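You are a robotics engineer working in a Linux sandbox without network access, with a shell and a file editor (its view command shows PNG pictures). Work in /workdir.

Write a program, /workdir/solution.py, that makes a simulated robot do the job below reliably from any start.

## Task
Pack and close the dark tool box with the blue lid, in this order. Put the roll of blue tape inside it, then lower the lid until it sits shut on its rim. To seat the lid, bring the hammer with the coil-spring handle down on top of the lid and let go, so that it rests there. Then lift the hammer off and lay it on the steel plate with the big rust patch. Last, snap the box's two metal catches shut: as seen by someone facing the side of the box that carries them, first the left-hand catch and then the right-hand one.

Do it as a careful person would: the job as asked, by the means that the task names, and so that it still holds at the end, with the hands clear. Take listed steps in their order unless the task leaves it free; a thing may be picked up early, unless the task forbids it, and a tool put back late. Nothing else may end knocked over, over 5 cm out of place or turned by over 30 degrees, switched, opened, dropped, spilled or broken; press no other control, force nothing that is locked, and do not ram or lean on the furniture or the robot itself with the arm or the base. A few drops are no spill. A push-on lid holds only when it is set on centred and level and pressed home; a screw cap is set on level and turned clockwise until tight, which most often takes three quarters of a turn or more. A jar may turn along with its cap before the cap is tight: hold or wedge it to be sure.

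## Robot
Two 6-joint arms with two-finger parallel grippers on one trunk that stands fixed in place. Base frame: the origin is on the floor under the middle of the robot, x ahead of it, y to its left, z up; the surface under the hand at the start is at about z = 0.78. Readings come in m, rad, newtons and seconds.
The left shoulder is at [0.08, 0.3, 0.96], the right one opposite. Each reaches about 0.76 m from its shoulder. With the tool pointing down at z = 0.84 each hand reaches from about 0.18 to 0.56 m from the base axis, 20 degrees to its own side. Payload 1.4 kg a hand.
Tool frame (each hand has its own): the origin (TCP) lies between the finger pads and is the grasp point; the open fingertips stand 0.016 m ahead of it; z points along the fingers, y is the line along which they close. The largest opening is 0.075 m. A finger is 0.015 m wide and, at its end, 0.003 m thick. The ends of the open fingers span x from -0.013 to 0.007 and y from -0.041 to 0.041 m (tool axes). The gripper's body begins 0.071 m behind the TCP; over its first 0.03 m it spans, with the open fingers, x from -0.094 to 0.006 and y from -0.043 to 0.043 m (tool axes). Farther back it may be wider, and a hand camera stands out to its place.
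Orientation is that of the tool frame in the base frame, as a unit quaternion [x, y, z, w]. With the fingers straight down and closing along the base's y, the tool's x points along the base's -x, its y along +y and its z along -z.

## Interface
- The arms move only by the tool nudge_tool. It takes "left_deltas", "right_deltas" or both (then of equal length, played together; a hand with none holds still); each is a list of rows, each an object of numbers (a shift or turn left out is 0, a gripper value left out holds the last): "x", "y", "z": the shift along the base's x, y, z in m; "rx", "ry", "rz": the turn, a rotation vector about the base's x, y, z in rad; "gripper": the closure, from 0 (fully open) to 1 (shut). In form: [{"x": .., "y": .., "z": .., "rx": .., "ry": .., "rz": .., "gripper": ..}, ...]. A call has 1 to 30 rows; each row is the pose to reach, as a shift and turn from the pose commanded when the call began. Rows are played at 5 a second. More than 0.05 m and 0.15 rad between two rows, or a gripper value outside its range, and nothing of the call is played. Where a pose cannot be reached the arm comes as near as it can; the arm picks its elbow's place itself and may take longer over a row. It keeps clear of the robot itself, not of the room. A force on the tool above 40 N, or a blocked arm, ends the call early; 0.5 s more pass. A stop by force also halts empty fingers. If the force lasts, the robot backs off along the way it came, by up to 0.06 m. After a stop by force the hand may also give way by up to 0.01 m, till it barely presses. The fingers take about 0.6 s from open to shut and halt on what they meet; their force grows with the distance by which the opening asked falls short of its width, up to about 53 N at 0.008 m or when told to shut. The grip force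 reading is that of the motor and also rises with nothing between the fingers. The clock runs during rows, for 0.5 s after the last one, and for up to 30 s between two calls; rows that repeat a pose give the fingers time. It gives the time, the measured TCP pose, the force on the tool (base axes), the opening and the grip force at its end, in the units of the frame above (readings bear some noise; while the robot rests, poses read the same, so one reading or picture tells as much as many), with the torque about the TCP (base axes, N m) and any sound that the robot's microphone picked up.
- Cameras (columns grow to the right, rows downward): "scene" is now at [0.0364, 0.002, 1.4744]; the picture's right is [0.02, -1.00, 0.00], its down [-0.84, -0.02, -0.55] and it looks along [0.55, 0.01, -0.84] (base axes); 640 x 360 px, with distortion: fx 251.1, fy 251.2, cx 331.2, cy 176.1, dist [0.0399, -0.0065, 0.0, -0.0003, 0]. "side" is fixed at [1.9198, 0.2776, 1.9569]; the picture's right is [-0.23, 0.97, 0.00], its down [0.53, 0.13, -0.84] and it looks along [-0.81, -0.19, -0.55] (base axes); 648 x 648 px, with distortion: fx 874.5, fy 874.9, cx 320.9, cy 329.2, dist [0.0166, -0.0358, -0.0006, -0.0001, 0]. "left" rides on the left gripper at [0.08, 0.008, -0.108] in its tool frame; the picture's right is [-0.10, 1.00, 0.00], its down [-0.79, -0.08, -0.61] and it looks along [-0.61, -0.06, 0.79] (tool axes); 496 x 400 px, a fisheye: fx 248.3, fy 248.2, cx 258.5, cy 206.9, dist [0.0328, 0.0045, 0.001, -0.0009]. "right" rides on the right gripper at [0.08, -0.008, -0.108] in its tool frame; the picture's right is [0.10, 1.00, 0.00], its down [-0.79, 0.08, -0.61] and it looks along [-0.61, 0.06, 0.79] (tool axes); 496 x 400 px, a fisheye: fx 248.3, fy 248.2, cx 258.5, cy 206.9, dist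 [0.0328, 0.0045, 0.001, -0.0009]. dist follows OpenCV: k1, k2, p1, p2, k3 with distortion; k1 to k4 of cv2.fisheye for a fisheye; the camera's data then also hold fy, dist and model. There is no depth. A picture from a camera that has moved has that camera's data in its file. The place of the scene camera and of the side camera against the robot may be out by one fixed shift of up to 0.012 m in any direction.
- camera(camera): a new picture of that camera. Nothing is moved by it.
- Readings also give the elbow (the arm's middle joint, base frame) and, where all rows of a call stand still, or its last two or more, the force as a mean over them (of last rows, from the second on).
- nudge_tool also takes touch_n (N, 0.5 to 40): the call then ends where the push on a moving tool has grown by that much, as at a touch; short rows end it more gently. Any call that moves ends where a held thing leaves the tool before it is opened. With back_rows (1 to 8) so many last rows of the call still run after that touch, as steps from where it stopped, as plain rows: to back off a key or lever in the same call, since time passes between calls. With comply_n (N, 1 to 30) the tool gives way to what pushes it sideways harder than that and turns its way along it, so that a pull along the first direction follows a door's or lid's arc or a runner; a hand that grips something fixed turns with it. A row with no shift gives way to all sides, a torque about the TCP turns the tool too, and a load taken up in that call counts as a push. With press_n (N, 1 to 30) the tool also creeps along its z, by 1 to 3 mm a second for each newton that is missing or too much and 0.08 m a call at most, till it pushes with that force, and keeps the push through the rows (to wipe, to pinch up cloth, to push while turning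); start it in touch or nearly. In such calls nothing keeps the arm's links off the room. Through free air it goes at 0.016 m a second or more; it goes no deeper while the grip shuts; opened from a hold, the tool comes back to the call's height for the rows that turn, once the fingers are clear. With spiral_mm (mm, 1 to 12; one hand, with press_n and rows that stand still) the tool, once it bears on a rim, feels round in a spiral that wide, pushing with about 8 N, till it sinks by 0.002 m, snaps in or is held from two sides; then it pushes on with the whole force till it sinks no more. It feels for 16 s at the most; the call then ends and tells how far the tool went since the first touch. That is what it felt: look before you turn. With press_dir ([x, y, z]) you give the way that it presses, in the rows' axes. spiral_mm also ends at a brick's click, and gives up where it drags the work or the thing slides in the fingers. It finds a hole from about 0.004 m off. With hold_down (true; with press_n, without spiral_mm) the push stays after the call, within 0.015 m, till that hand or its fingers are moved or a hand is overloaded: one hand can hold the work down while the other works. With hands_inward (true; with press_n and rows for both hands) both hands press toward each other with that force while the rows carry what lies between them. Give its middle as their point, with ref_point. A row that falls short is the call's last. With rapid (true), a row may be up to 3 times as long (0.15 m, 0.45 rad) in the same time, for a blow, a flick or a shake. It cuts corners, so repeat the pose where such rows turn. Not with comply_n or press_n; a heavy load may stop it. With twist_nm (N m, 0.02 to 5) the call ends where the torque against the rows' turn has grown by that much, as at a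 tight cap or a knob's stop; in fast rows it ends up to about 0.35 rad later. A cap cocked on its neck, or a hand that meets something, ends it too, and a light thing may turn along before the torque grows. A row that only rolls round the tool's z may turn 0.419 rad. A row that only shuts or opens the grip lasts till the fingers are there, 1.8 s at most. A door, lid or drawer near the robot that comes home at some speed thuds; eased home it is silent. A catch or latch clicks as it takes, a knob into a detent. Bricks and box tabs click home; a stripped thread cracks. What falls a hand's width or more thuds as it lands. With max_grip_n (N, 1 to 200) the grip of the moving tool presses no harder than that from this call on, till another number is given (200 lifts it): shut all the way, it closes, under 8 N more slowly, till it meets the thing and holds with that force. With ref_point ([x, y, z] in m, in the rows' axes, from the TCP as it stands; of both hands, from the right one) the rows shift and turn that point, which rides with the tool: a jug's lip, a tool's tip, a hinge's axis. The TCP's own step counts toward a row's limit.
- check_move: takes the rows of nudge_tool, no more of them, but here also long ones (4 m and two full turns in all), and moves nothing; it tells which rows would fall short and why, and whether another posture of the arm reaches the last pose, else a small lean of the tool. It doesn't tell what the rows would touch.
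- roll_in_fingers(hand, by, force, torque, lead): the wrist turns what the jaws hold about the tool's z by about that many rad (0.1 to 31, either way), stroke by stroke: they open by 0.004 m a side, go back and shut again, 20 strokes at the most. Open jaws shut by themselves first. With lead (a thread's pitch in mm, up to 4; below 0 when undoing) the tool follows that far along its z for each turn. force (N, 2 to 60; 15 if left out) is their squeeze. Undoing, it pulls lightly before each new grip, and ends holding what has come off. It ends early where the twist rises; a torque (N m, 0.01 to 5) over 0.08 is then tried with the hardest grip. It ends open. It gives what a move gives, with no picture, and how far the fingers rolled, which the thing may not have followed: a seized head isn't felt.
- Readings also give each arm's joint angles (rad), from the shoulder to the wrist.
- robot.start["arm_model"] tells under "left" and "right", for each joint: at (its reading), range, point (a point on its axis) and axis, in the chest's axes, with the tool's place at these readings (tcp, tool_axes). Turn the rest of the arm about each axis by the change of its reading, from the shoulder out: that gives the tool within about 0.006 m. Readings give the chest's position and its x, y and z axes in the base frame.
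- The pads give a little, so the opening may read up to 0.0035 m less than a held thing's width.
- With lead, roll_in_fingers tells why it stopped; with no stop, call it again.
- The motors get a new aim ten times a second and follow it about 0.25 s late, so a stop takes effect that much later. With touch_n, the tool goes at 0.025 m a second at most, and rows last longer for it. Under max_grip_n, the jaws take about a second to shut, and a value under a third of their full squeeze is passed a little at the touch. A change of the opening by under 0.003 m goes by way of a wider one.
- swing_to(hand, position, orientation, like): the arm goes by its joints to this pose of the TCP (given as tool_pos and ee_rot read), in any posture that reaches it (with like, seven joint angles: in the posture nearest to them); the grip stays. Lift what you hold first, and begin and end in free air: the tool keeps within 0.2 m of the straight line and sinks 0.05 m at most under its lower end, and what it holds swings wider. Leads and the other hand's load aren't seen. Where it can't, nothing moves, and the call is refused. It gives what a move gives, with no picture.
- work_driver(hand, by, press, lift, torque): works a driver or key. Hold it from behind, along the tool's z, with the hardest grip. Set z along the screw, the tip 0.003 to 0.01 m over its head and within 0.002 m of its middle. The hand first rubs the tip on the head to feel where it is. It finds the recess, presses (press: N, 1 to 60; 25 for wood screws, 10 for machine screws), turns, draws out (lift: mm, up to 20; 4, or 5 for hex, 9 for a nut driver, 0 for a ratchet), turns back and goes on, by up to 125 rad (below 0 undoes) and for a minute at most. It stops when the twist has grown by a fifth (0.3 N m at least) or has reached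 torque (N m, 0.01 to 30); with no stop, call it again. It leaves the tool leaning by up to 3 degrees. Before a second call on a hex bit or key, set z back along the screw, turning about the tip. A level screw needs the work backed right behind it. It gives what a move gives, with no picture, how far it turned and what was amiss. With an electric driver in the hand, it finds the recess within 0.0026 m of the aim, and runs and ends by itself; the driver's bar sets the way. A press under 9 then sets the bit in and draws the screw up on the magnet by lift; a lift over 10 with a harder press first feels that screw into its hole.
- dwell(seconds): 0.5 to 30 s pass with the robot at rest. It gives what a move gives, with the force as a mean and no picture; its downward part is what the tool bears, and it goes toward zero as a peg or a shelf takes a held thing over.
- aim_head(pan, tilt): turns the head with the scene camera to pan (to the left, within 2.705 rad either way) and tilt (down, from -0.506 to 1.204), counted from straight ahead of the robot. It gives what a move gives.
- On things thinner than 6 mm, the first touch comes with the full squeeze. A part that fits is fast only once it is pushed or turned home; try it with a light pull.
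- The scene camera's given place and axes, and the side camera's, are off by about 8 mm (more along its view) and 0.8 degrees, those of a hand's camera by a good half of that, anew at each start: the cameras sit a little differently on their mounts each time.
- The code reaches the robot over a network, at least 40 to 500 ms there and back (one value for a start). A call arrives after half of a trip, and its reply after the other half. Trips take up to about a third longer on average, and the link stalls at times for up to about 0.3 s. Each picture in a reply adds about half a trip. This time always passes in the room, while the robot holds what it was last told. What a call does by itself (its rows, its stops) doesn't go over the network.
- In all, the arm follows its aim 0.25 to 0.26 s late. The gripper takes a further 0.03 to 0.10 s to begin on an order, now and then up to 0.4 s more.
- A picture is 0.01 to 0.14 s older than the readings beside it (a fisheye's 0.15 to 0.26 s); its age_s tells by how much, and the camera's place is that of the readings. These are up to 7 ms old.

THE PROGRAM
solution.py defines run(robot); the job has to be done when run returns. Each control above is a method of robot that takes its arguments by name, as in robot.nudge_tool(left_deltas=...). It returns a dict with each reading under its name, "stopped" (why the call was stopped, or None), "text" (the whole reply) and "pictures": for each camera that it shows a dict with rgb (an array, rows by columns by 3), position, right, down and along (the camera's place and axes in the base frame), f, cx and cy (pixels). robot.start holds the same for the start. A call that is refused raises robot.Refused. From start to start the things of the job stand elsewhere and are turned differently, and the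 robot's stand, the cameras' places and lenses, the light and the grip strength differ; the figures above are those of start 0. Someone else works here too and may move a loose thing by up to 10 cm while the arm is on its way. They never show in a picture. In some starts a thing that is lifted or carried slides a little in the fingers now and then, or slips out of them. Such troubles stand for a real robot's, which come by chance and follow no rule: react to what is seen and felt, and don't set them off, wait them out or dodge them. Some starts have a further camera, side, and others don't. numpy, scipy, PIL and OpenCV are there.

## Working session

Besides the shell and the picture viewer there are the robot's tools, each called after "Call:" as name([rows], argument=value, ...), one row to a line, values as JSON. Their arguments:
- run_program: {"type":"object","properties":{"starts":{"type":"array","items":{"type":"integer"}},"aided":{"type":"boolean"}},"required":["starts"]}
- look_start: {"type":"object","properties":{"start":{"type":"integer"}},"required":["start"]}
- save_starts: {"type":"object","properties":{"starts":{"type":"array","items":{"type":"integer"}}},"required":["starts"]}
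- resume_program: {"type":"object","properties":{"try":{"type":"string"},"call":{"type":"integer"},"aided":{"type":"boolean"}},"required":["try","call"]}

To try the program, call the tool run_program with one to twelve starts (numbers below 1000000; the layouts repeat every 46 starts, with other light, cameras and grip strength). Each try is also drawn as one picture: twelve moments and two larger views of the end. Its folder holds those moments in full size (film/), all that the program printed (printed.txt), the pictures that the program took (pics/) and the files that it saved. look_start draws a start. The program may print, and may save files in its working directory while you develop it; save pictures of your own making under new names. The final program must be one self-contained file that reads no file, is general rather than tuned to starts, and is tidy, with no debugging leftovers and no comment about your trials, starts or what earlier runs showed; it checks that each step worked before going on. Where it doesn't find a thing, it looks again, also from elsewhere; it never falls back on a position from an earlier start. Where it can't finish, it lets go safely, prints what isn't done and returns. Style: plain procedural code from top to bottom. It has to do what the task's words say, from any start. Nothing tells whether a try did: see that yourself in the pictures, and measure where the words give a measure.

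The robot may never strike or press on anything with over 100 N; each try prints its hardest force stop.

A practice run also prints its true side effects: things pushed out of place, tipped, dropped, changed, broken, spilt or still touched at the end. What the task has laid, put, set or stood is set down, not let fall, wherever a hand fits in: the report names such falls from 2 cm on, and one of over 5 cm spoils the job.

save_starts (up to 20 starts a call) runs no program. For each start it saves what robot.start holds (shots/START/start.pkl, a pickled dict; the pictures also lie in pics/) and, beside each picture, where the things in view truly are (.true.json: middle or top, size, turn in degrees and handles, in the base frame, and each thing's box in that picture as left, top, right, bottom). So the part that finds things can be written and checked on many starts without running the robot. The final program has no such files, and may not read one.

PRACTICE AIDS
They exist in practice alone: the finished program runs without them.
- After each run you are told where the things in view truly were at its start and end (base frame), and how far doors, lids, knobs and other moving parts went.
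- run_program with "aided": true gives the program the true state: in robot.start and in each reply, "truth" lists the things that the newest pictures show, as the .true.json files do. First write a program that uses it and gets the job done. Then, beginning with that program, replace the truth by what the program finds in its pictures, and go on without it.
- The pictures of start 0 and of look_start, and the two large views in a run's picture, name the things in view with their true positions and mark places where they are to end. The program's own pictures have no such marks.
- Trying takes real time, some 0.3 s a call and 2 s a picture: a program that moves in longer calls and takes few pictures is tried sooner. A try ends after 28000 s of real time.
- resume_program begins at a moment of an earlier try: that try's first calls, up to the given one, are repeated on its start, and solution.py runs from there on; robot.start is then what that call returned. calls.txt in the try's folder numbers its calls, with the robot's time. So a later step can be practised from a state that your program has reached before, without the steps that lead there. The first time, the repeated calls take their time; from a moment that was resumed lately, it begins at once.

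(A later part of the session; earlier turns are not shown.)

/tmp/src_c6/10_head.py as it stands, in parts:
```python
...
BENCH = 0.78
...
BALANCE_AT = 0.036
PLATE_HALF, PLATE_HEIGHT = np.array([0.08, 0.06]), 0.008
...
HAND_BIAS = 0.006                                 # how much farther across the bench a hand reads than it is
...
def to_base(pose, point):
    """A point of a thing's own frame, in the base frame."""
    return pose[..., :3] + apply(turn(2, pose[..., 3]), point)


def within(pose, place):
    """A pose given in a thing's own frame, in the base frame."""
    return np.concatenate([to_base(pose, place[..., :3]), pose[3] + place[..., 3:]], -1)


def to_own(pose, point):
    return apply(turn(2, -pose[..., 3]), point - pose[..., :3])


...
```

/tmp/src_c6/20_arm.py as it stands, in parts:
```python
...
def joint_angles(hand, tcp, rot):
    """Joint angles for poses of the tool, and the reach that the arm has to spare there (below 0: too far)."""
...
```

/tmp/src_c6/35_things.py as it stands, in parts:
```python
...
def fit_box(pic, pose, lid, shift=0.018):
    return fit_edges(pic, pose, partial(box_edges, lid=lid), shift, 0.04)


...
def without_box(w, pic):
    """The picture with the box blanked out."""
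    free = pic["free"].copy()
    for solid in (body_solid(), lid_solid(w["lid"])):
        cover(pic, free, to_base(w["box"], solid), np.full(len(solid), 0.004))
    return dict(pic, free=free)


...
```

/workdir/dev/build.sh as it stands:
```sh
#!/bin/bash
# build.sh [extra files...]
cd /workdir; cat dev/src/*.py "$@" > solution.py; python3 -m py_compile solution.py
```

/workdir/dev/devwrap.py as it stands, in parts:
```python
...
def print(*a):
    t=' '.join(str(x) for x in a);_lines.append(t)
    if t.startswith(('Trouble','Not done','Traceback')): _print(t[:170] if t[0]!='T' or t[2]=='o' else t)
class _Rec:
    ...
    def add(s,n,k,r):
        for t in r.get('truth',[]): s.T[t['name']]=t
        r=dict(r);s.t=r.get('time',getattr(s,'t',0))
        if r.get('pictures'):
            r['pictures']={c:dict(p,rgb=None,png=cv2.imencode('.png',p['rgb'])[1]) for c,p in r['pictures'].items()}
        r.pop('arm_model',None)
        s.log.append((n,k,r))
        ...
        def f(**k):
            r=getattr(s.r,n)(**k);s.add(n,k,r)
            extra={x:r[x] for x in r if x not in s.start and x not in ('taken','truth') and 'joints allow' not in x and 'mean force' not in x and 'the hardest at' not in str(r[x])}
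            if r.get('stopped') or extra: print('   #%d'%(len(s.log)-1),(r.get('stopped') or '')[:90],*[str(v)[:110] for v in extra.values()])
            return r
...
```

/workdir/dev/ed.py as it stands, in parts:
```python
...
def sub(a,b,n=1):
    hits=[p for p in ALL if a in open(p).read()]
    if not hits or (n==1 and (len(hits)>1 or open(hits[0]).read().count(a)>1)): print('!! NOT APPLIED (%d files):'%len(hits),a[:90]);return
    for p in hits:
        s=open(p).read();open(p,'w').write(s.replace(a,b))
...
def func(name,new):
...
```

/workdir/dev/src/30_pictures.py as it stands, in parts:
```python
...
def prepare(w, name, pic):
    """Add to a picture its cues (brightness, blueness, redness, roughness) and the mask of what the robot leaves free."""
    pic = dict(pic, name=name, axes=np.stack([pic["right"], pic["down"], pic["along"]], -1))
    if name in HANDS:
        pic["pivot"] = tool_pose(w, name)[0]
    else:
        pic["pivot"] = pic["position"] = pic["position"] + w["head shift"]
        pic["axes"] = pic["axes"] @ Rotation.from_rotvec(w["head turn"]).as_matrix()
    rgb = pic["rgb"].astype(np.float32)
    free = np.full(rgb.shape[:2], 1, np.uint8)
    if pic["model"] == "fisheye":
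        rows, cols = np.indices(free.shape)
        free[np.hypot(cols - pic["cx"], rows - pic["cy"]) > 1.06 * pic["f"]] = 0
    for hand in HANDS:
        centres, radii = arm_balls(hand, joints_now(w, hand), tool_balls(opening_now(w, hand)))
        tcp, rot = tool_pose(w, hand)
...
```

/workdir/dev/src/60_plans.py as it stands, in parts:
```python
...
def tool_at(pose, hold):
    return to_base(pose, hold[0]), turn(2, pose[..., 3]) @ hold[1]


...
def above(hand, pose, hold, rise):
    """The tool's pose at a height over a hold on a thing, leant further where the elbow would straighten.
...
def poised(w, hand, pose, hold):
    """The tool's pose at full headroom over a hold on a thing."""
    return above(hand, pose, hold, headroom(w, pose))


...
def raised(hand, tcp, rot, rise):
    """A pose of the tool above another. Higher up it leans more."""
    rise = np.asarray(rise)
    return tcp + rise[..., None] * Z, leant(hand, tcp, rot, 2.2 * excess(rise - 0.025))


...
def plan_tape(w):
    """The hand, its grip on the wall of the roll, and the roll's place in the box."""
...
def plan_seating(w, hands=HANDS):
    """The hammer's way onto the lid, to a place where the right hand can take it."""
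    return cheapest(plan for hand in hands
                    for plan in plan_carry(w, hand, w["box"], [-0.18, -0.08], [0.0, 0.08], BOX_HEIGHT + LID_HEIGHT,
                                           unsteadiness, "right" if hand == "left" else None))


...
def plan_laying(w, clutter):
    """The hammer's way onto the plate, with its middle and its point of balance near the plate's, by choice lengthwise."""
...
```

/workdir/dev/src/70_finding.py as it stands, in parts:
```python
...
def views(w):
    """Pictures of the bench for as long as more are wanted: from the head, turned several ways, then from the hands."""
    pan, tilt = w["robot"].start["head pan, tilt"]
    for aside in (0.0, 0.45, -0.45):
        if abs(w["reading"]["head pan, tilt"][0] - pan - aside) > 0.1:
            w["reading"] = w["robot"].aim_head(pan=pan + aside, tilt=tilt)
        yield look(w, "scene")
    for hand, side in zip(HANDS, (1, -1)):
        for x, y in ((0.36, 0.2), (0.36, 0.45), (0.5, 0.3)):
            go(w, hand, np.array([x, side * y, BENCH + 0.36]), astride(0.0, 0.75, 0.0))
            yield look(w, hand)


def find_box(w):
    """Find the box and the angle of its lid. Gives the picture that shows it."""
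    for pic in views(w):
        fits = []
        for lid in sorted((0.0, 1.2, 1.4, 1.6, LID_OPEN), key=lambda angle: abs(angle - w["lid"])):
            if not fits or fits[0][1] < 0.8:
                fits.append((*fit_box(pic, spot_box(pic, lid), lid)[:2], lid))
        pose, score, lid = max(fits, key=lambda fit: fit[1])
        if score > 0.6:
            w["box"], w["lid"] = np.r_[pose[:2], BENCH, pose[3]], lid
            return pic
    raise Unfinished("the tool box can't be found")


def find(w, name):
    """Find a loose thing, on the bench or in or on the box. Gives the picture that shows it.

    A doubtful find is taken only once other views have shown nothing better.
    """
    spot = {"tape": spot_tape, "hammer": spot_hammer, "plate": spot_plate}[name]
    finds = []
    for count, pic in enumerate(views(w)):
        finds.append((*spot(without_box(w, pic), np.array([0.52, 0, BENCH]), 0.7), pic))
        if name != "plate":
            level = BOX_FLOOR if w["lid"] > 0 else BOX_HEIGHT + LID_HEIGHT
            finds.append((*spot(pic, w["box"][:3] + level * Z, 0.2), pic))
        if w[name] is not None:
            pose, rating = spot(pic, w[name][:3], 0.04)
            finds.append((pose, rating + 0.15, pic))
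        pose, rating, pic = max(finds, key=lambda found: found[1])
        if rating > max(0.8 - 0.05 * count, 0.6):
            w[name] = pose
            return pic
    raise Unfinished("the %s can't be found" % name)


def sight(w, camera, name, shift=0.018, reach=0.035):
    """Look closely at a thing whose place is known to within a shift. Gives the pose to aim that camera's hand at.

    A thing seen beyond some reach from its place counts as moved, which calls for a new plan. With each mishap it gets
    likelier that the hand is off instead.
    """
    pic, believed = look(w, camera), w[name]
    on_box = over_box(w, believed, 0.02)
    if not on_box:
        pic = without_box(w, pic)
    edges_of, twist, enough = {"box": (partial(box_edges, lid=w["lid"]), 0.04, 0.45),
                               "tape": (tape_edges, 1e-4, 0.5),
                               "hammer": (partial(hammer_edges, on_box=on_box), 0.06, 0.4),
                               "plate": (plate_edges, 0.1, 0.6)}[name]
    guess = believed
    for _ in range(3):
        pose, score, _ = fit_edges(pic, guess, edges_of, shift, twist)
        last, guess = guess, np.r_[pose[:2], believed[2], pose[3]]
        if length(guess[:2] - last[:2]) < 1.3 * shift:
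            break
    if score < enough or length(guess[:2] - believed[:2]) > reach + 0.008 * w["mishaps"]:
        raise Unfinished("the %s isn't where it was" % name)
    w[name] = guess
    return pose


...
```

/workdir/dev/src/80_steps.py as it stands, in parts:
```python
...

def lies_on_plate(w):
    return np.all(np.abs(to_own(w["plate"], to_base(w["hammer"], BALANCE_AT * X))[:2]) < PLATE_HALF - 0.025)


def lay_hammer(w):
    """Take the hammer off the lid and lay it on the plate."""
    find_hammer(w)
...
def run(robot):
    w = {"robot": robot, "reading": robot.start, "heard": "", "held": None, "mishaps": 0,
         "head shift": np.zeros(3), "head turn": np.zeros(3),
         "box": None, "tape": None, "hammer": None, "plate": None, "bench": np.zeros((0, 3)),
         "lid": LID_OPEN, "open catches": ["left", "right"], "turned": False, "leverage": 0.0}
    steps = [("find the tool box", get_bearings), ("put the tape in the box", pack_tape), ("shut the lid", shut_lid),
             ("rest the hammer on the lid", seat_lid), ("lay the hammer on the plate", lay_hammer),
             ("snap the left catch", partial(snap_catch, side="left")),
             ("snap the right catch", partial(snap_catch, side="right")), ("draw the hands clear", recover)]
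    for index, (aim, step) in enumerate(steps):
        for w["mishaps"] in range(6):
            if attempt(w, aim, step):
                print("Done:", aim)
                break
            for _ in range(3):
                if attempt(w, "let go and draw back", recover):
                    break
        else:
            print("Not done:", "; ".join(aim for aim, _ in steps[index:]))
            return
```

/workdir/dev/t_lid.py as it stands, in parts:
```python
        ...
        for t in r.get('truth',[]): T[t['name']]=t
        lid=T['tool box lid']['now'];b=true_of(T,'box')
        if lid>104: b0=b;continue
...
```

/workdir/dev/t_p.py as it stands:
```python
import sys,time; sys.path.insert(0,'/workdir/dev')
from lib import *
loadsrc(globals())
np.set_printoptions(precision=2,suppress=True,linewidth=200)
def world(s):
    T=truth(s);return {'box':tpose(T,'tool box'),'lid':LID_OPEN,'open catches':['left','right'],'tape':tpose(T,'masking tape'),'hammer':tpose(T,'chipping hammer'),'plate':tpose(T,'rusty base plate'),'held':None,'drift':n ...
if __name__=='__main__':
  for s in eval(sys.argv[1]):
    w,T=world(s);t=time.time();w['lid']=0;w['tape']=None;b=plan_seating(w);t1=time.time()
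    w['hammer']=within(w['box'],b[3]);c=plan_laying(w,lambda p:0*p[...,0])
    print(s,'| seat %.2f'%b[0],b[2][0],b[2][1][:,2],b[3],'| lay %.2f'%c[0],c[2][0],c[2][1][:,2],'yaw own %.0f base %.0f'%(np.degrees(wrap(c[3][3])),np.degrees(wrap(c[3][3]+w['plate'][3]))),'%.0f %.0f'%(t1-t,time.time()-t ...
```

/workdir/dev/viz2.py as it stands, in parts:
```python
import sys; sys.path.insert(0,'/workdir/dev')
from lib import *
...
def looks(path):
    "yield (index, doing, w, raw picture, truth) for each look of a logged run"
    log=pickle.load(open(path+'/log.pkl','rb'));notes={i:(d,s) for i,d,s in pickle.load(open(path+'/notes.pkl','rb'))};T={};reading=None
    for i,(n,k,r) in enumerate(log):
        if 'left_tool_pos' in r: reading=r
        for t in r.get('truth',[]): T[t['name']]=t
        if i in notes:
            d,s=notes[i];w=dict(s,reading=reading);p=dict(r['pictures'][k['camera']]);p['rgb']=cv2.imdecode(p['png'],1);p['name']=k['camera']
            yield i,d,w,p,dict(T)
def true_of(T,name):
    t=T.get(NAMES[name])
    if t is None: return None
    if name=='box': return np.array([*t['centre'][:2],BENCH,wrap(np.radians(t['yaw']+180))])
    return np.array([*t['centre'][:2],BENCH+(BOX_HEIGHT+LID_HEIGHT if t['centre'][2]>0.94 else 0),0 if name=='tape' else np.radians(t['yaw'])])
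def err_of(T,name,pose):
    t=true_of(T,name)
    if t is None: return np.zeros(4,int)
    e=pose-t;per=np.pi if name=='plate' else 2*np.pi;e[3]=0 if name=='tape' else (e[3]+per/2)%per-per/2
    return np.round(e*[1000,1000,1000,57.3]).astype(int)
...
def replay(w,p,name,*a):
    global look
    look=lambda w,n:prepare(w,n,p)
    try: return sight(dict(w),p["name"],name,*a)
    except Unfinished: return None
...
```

```bash
cd /workdir && python3 - <<'EOF'
exec(open('/workdir/dev/ed.py').read())
sub('''        for w["mishaps"] in range(6):
''','''        for mishaps in range(6):
            w["mishaps"] = mishaps
''')
EOF
sed -i "s/'drift':np.zeros(3)/'head shift':np.zeros(3),'head turn':np.zeros(3),'mishaps':0/" dev/t_p.py
sed -i "s/d,s=notes\[i\];w=dict(s,reading=reading)/d,s=notes[i];w={'head shift':s.get('drift'),'head turn':np.zeros(3),'mishaps':0,**s,'reading':reading}/" dev/viz2.py
cat > dev/t_head.py <<'EOF'
"t_head.py rundirs: replay the head calibration and the first view of each find"
import sys; sys.path.insert(0,'/workdir/dev')
from viz2 import *
for path in sys.argv[1:]:
    out=[];cal=None;n=0;seen=set();prev=None
    for i,d,w,p,T in looks(path):
        if not d: continue
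        if cal is None:
            w['head shift']=np.zeros(3);w['head turn']=np.zeros(3)
            if d[0]=='find_box': pic0=prepare(w,'scene',p)
            else:
                fh,_,ch=fit_box(pic0,w['box'],w['lid']);b=replay(dict(w,mishaps=4),p,'box');b[2]=BENCH
                cal={'head turn':ch[4:]@pic0['axes'],'head shift':0.7*(b[:3]+HAND_BIAS*Y-fh[:3])+ch[2]*Z}
            continue
        if p['name']!='scene' or abs(w['reading']['head pan, tilt'][0])>0.25: continue
        w.update(cal);pic=prepare(w,'scene',p);lid=np.radians(T['tool box lid']['now'])
        if d[0]=='find_box':
            key=('box',lid>0.1)
            if key not in seen: box,sc,_=fit_box(pic,true_of(T,'box'),lid);seen.add(key);out.append('B%d,%d'%tuple(err_of(T,'box',box)[:2]))
        elif d[0]=='find':
            t=true_of(T,d[1]);key=(d[1],*np.round(t[:2]/0.05))
            if key in seen: continue
            seen.add(key);f=globals()['spot_'+d[1]];w['box']=fit_box(pic,true_of(T,'box'),lid)[0];w['lid']=lid
            on=t[2]>0.9;near=f(pic,t[:3],0.04);far=f(without_box(w,pic),np.array([0.52,0,BENCH]),0.7)
            e=err_of(T,d[1],far[0]);wrong=np.hypot(*e[:2])>40 or abs(e[3])>20
            out.append('%s%s%d,%d(%.2f%s)'%(d[1][0],'^' if on else '',*err_of(T,d[1],near[0])[:2],near[1],' F%.2f'%far[1] if wrong else ''))
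    print(path[5:8]+'_'+path.split('start')[1],*out,flush=True)
EOF
export OMP_NUM_THREADS=1; python3 dev/t_head.py runs/014_* > /tmp/a.txt 2>&1 & python3 dev/t_head.py runs/015_* > /tmp/b.txt 2>&1; wait; cat /tmp/a.txt /tmp/b.txt
```

```text
014_11 B3,0 t-4,-1(1.00) B-1,1 h-10,-5(0.80) h^-6,6(0.96 F0.63) p-6,0(0.93) h0,6(0.94)
014_12
014_121 B6,3 t2,2(1.00) B6,2 h1,5(1.00) h1,7(1.00) h^2,10(0.92 F0.69) p0,6(0.92) h8,3(1.00)
014_13
014_14 B10,1 t5,-4(1.00) B3,2 h1,1(1.00) h^-5,4(0.94 F0.58) p3,-1(0.89) h-2,1(0.85)
014_15 B4,3 t2,5(1.00) t5,11(0.92) B1,4 h-5,9(0.97) h^-11,7(0.84 F0.67) p-11,9(0.91) h-3,14(0.97)
014_17
014_18
014_21 p20,-12(0.79 F0.76)
014_22 B12,-6 t11,-7(1.00) B7,-5 h7,-2(0.99) h^13,-1(0.62 F0.56) p5,-4(0.93) h6,-4(0.79)
014_23 B3,3 t-4,2(1.00) B-1,4 h-8,7(1.00) h^-9,9(0.99 F0.65) p-3,6(0.94) h-6,1(0.96)
014_24
015_140 B16,4 t11,-1(1.00) B12,3 h7,-4(1.00) h10,-4(1.00) h^1,10(1.00 F0.63) p5,4(0.92) h7,0(0.76 F0.76)
015_167 B8,5 t2,-1(1.00) B7,0 h1,5(1.00) h2,0(1.00) h^6,11(0.92 F0.69) p2,1(0.91) h4,-3(0.97)
015_181 h-13,-8(0.80)
015_213 B2,-1 t-1,2(1.00) B6,-2 h0,2(1.00) h-6,5(1.00) h^-5,7(0.75 F0.55) p-9,5(0.93) h4,2(0.97)
015_25 B5,-4 t-1,-7(1.00) B2,-3 h3,-3(1.00) h^-8,3(0.99 F0.72) p-6,0(0.89) h-6,-9(1.00)
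015_27
015_28 B-2,2 t-10,2(1.00) B-7,-1 h-10,-1(1.00) h^-7,4(0.93 F0.61) p-8,1(0.89) h-8,-3(0.94)
015_30 B4,0 t-1,-4(1.00) B2,1 h4,-1(1.00) h-14,-3(1.00) h^-13,9(1.00 F0.70) p-3,1(0.91) h4,8(0.98)
015_31 B6,-11 t8,-16(0.96) t-1,-19(1.00) B-4,-12 h-2,-14(1.00) h^-5,-8(1.00 F0.63) p-2,-15(0.95)
015_32 B6,3 t-1,-4(0.88) B2,5 h-7,0(0.75) h^-6,5(0.73 F0.67) p-2,10(0.96) h3,4(0.58 F0.67)
```

```bash
cd /workdir && python3 - <<'EOF'
import glob,re,numpy as np,collections
S=collections.defaultdict(list)
for f in glob.glob('runs/01[2345]_*/dev.txt'):
    for l in open(f):
        m=re.search(r'#(\d+) t\d+ sight (\w+) (\w+) ([\d.]+ )?\[([^\]]*)\] (FAILED|err \[([^\]]*)\])',l)
        if m:
            sc=float(m.group(5).split(',')[-1]);e=m.group(7) and np.hypot(*map(float,m.group(7).split()[:2]))
            S[m.group(3),(m.group(4) or '').strip()].append((sc,e,f[5:8]+'_'+f.split('start')[1].split('/')[0]+'#'+m.group(1)))
for k,v in sorted(S.items()):
    good=sorted(x for x in v if x[1] is not None and x[1]<35);bad=[x for x in v if x[1] is not None and x[1]>=35]
    print(k,len(good),'low:',[(x[0],x[2]) for x in good[:5]],'err p50/p95 %.0f %.0f'%tuple(np.percentile([x[1] for x in good],[50,95])),'BAD',[(x[0],int(x[1]),x[2]) for x in bad][:6])
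EOF
```

```text
('box', '') 299 low: [(0.0, '012_65#99'), (0.0, '012_82#68'), (0.48, '015_31#52'), (0.52, '012_89#38'), (0.53, '014_121#39')] err p50/p95 10 25 BAD [(0.64, 90, '012_75#188'), (0.68, 46, '013_9#69')]
('box', '0.01') 49 low: [(0.48, '015_213#94'), (0.59, '014_121#96'), (0.62, '015_30#82'), (0.63, '015_167#110'), (0.63, '014_18#80')] err p50/p95 9 21 BAD []
('hammer', '') 161 low: [(0.56, '012_86#80'), (0.57, '014_23#56'), (0.57, '013_121#212'), (0.58, '013_1#58'), (0.58, '013_121#202')] err p50/p95 10 26 BAD [(0.46, 39, '014_21#59'), (0.66, 52, '013_4#108'), (0.46, 776, '015_32#144'), (0.56, 57, '015_167#82'), (0.9, 37, '013_9#84')]
('hammer', '0.007') 54 low: [(0.64, '012_48#88'), (0.65, '013_95#68'), (0.65, '013_1#60'), (0.65, '012_86#88'), (0.66, '013_7#59')] err p50/p95 10 21 BAD []
('hammer', '0.008') 53 low: [(0.54, '014_22#59'), (0.55, '015_25#60'), (0.56, '014_13#90'), (0.59, '014_15#71'), (0.63, '014_23#58')] err p50/p95 12 31 BAD [(0.85, 36, '015_181#73'), (0.8, 36, '015_181#87'), (0.59, 784, '015_32#146'), (0.48, 65, '015_167#84')]
('plate', '') 38 low: [(0.0, '013_1#98'), (0.0, '012_48#128'), (0.0, '012_75#124'), (0.0, '013_95#107'), (0.0, '013_26#128')] err p50/p95 8 17 BAD []
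('plate', '0.01') 11 low: [(0.93, '014_22#101'), (0.94, '014_18#110'), (0.94, '015_213#126'), (0.95, '014_121#130'), (0.96, '015_27#99')] err p50/p95 6 10 BAD []
('tape', '') 86 low: [(0.96, '014_18#23'), (0.98, '014_15#22'), (0.98, '012_75#12'), (0.98, '015_167#12'), (0.99, '012_48#12')] err p50/p95 8 17 BAD []
('tape', '0.007') 20 low: [(0.97, '013_7#14'), (1.0, '013_94#14'), (1.0, '012_48#14'), (1.0, '013_5#14'), (1.0, '012_65#14')] err p50/p95 9 18 BAD []
('tape', '0.008') 22 low: [(1.0, '015_30#14'), (1.0, '015_28#14'), (1.0, '014_12#14'), (1.0, '015_213#14'), (1.0, '014_15#24')] err p50/p95 10 18 BAD []
```

```bash
cd /workdir && python3 - <<'EOF'
exec(open('/workdir/dev/ed.py').read())
sub('on_box=on_box), 0.06, 0.4),','on_box=on_box), 0.06, 0.45),')
sub('rating + 0.15, pic','rating + 0.2, pic')
func('lies_on_plate','''
def lies_on_plate(w):
    """Whether the hammer's point of balance is well within the plate, and its middle too."""
    own = to_own(w["plate"], to_base(w["hammer"], np.array([BALANCE_AT * X, 0 * X])))
    return np.all(np.abs(own[:, :2]) < PLATE_HALF - np.array([[0.025], [0.008]]))
''')
EOF
dev/build.sh dev/devwrap.py && python3 - <<'EOF'
import sys; sys.path.insert(0,'/workdir/dev')
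from t_p import *
w,T=world(31);p=plan_tape(w);print(p.cost,poised(w,p.hand,w['tape'],p.hold)[0])
w['lid']=0;w['tape']=None;b=plan_seating(w);w['hammer']=within(w['box'],b.place);c=plan_laying(w,lambda p:0*p[...,0]);print(b.cost,c.cost)
for d in (0,0.03):
    pose=w['hammer']+[0,d,0,0]
    for r in (0.022,0.045,0.065):
        t,R=above('right',pose,c.hold,r);print(d,r,joint_angles('right',*raised('right',*tool_at(pose,c.hold),r))[1].round(3),joint_angles('right',t,R)[1].round(3),R[:,2])
print(lies_on_plate(w),lies_on_plate(dict(w,hammer=within(w['plate'],c.place))))
EOF
```

```text
0.5981568523791478 [0.31 0.06 0.88]
0.7872891551719311 0.3373288717332264
0 0.022 0.026 0.026 [ 0.6   0.07 -0.8 ]
0 0.045 0.024 0.024 [ 0.63  0.08 -0.77]
0 0.065 0.024 0.024 [ 0.66  0.1  -0.75]
0.03 0.022 0.012 0.019 [ 0.62  0.08 -0.78]
0.03 0.045 0.011 0.02 [ 0.65  0.1  -0.75]
0.03 0.065 0.01 0.02 [ 0.68  0.12 -0.72]
False True
```

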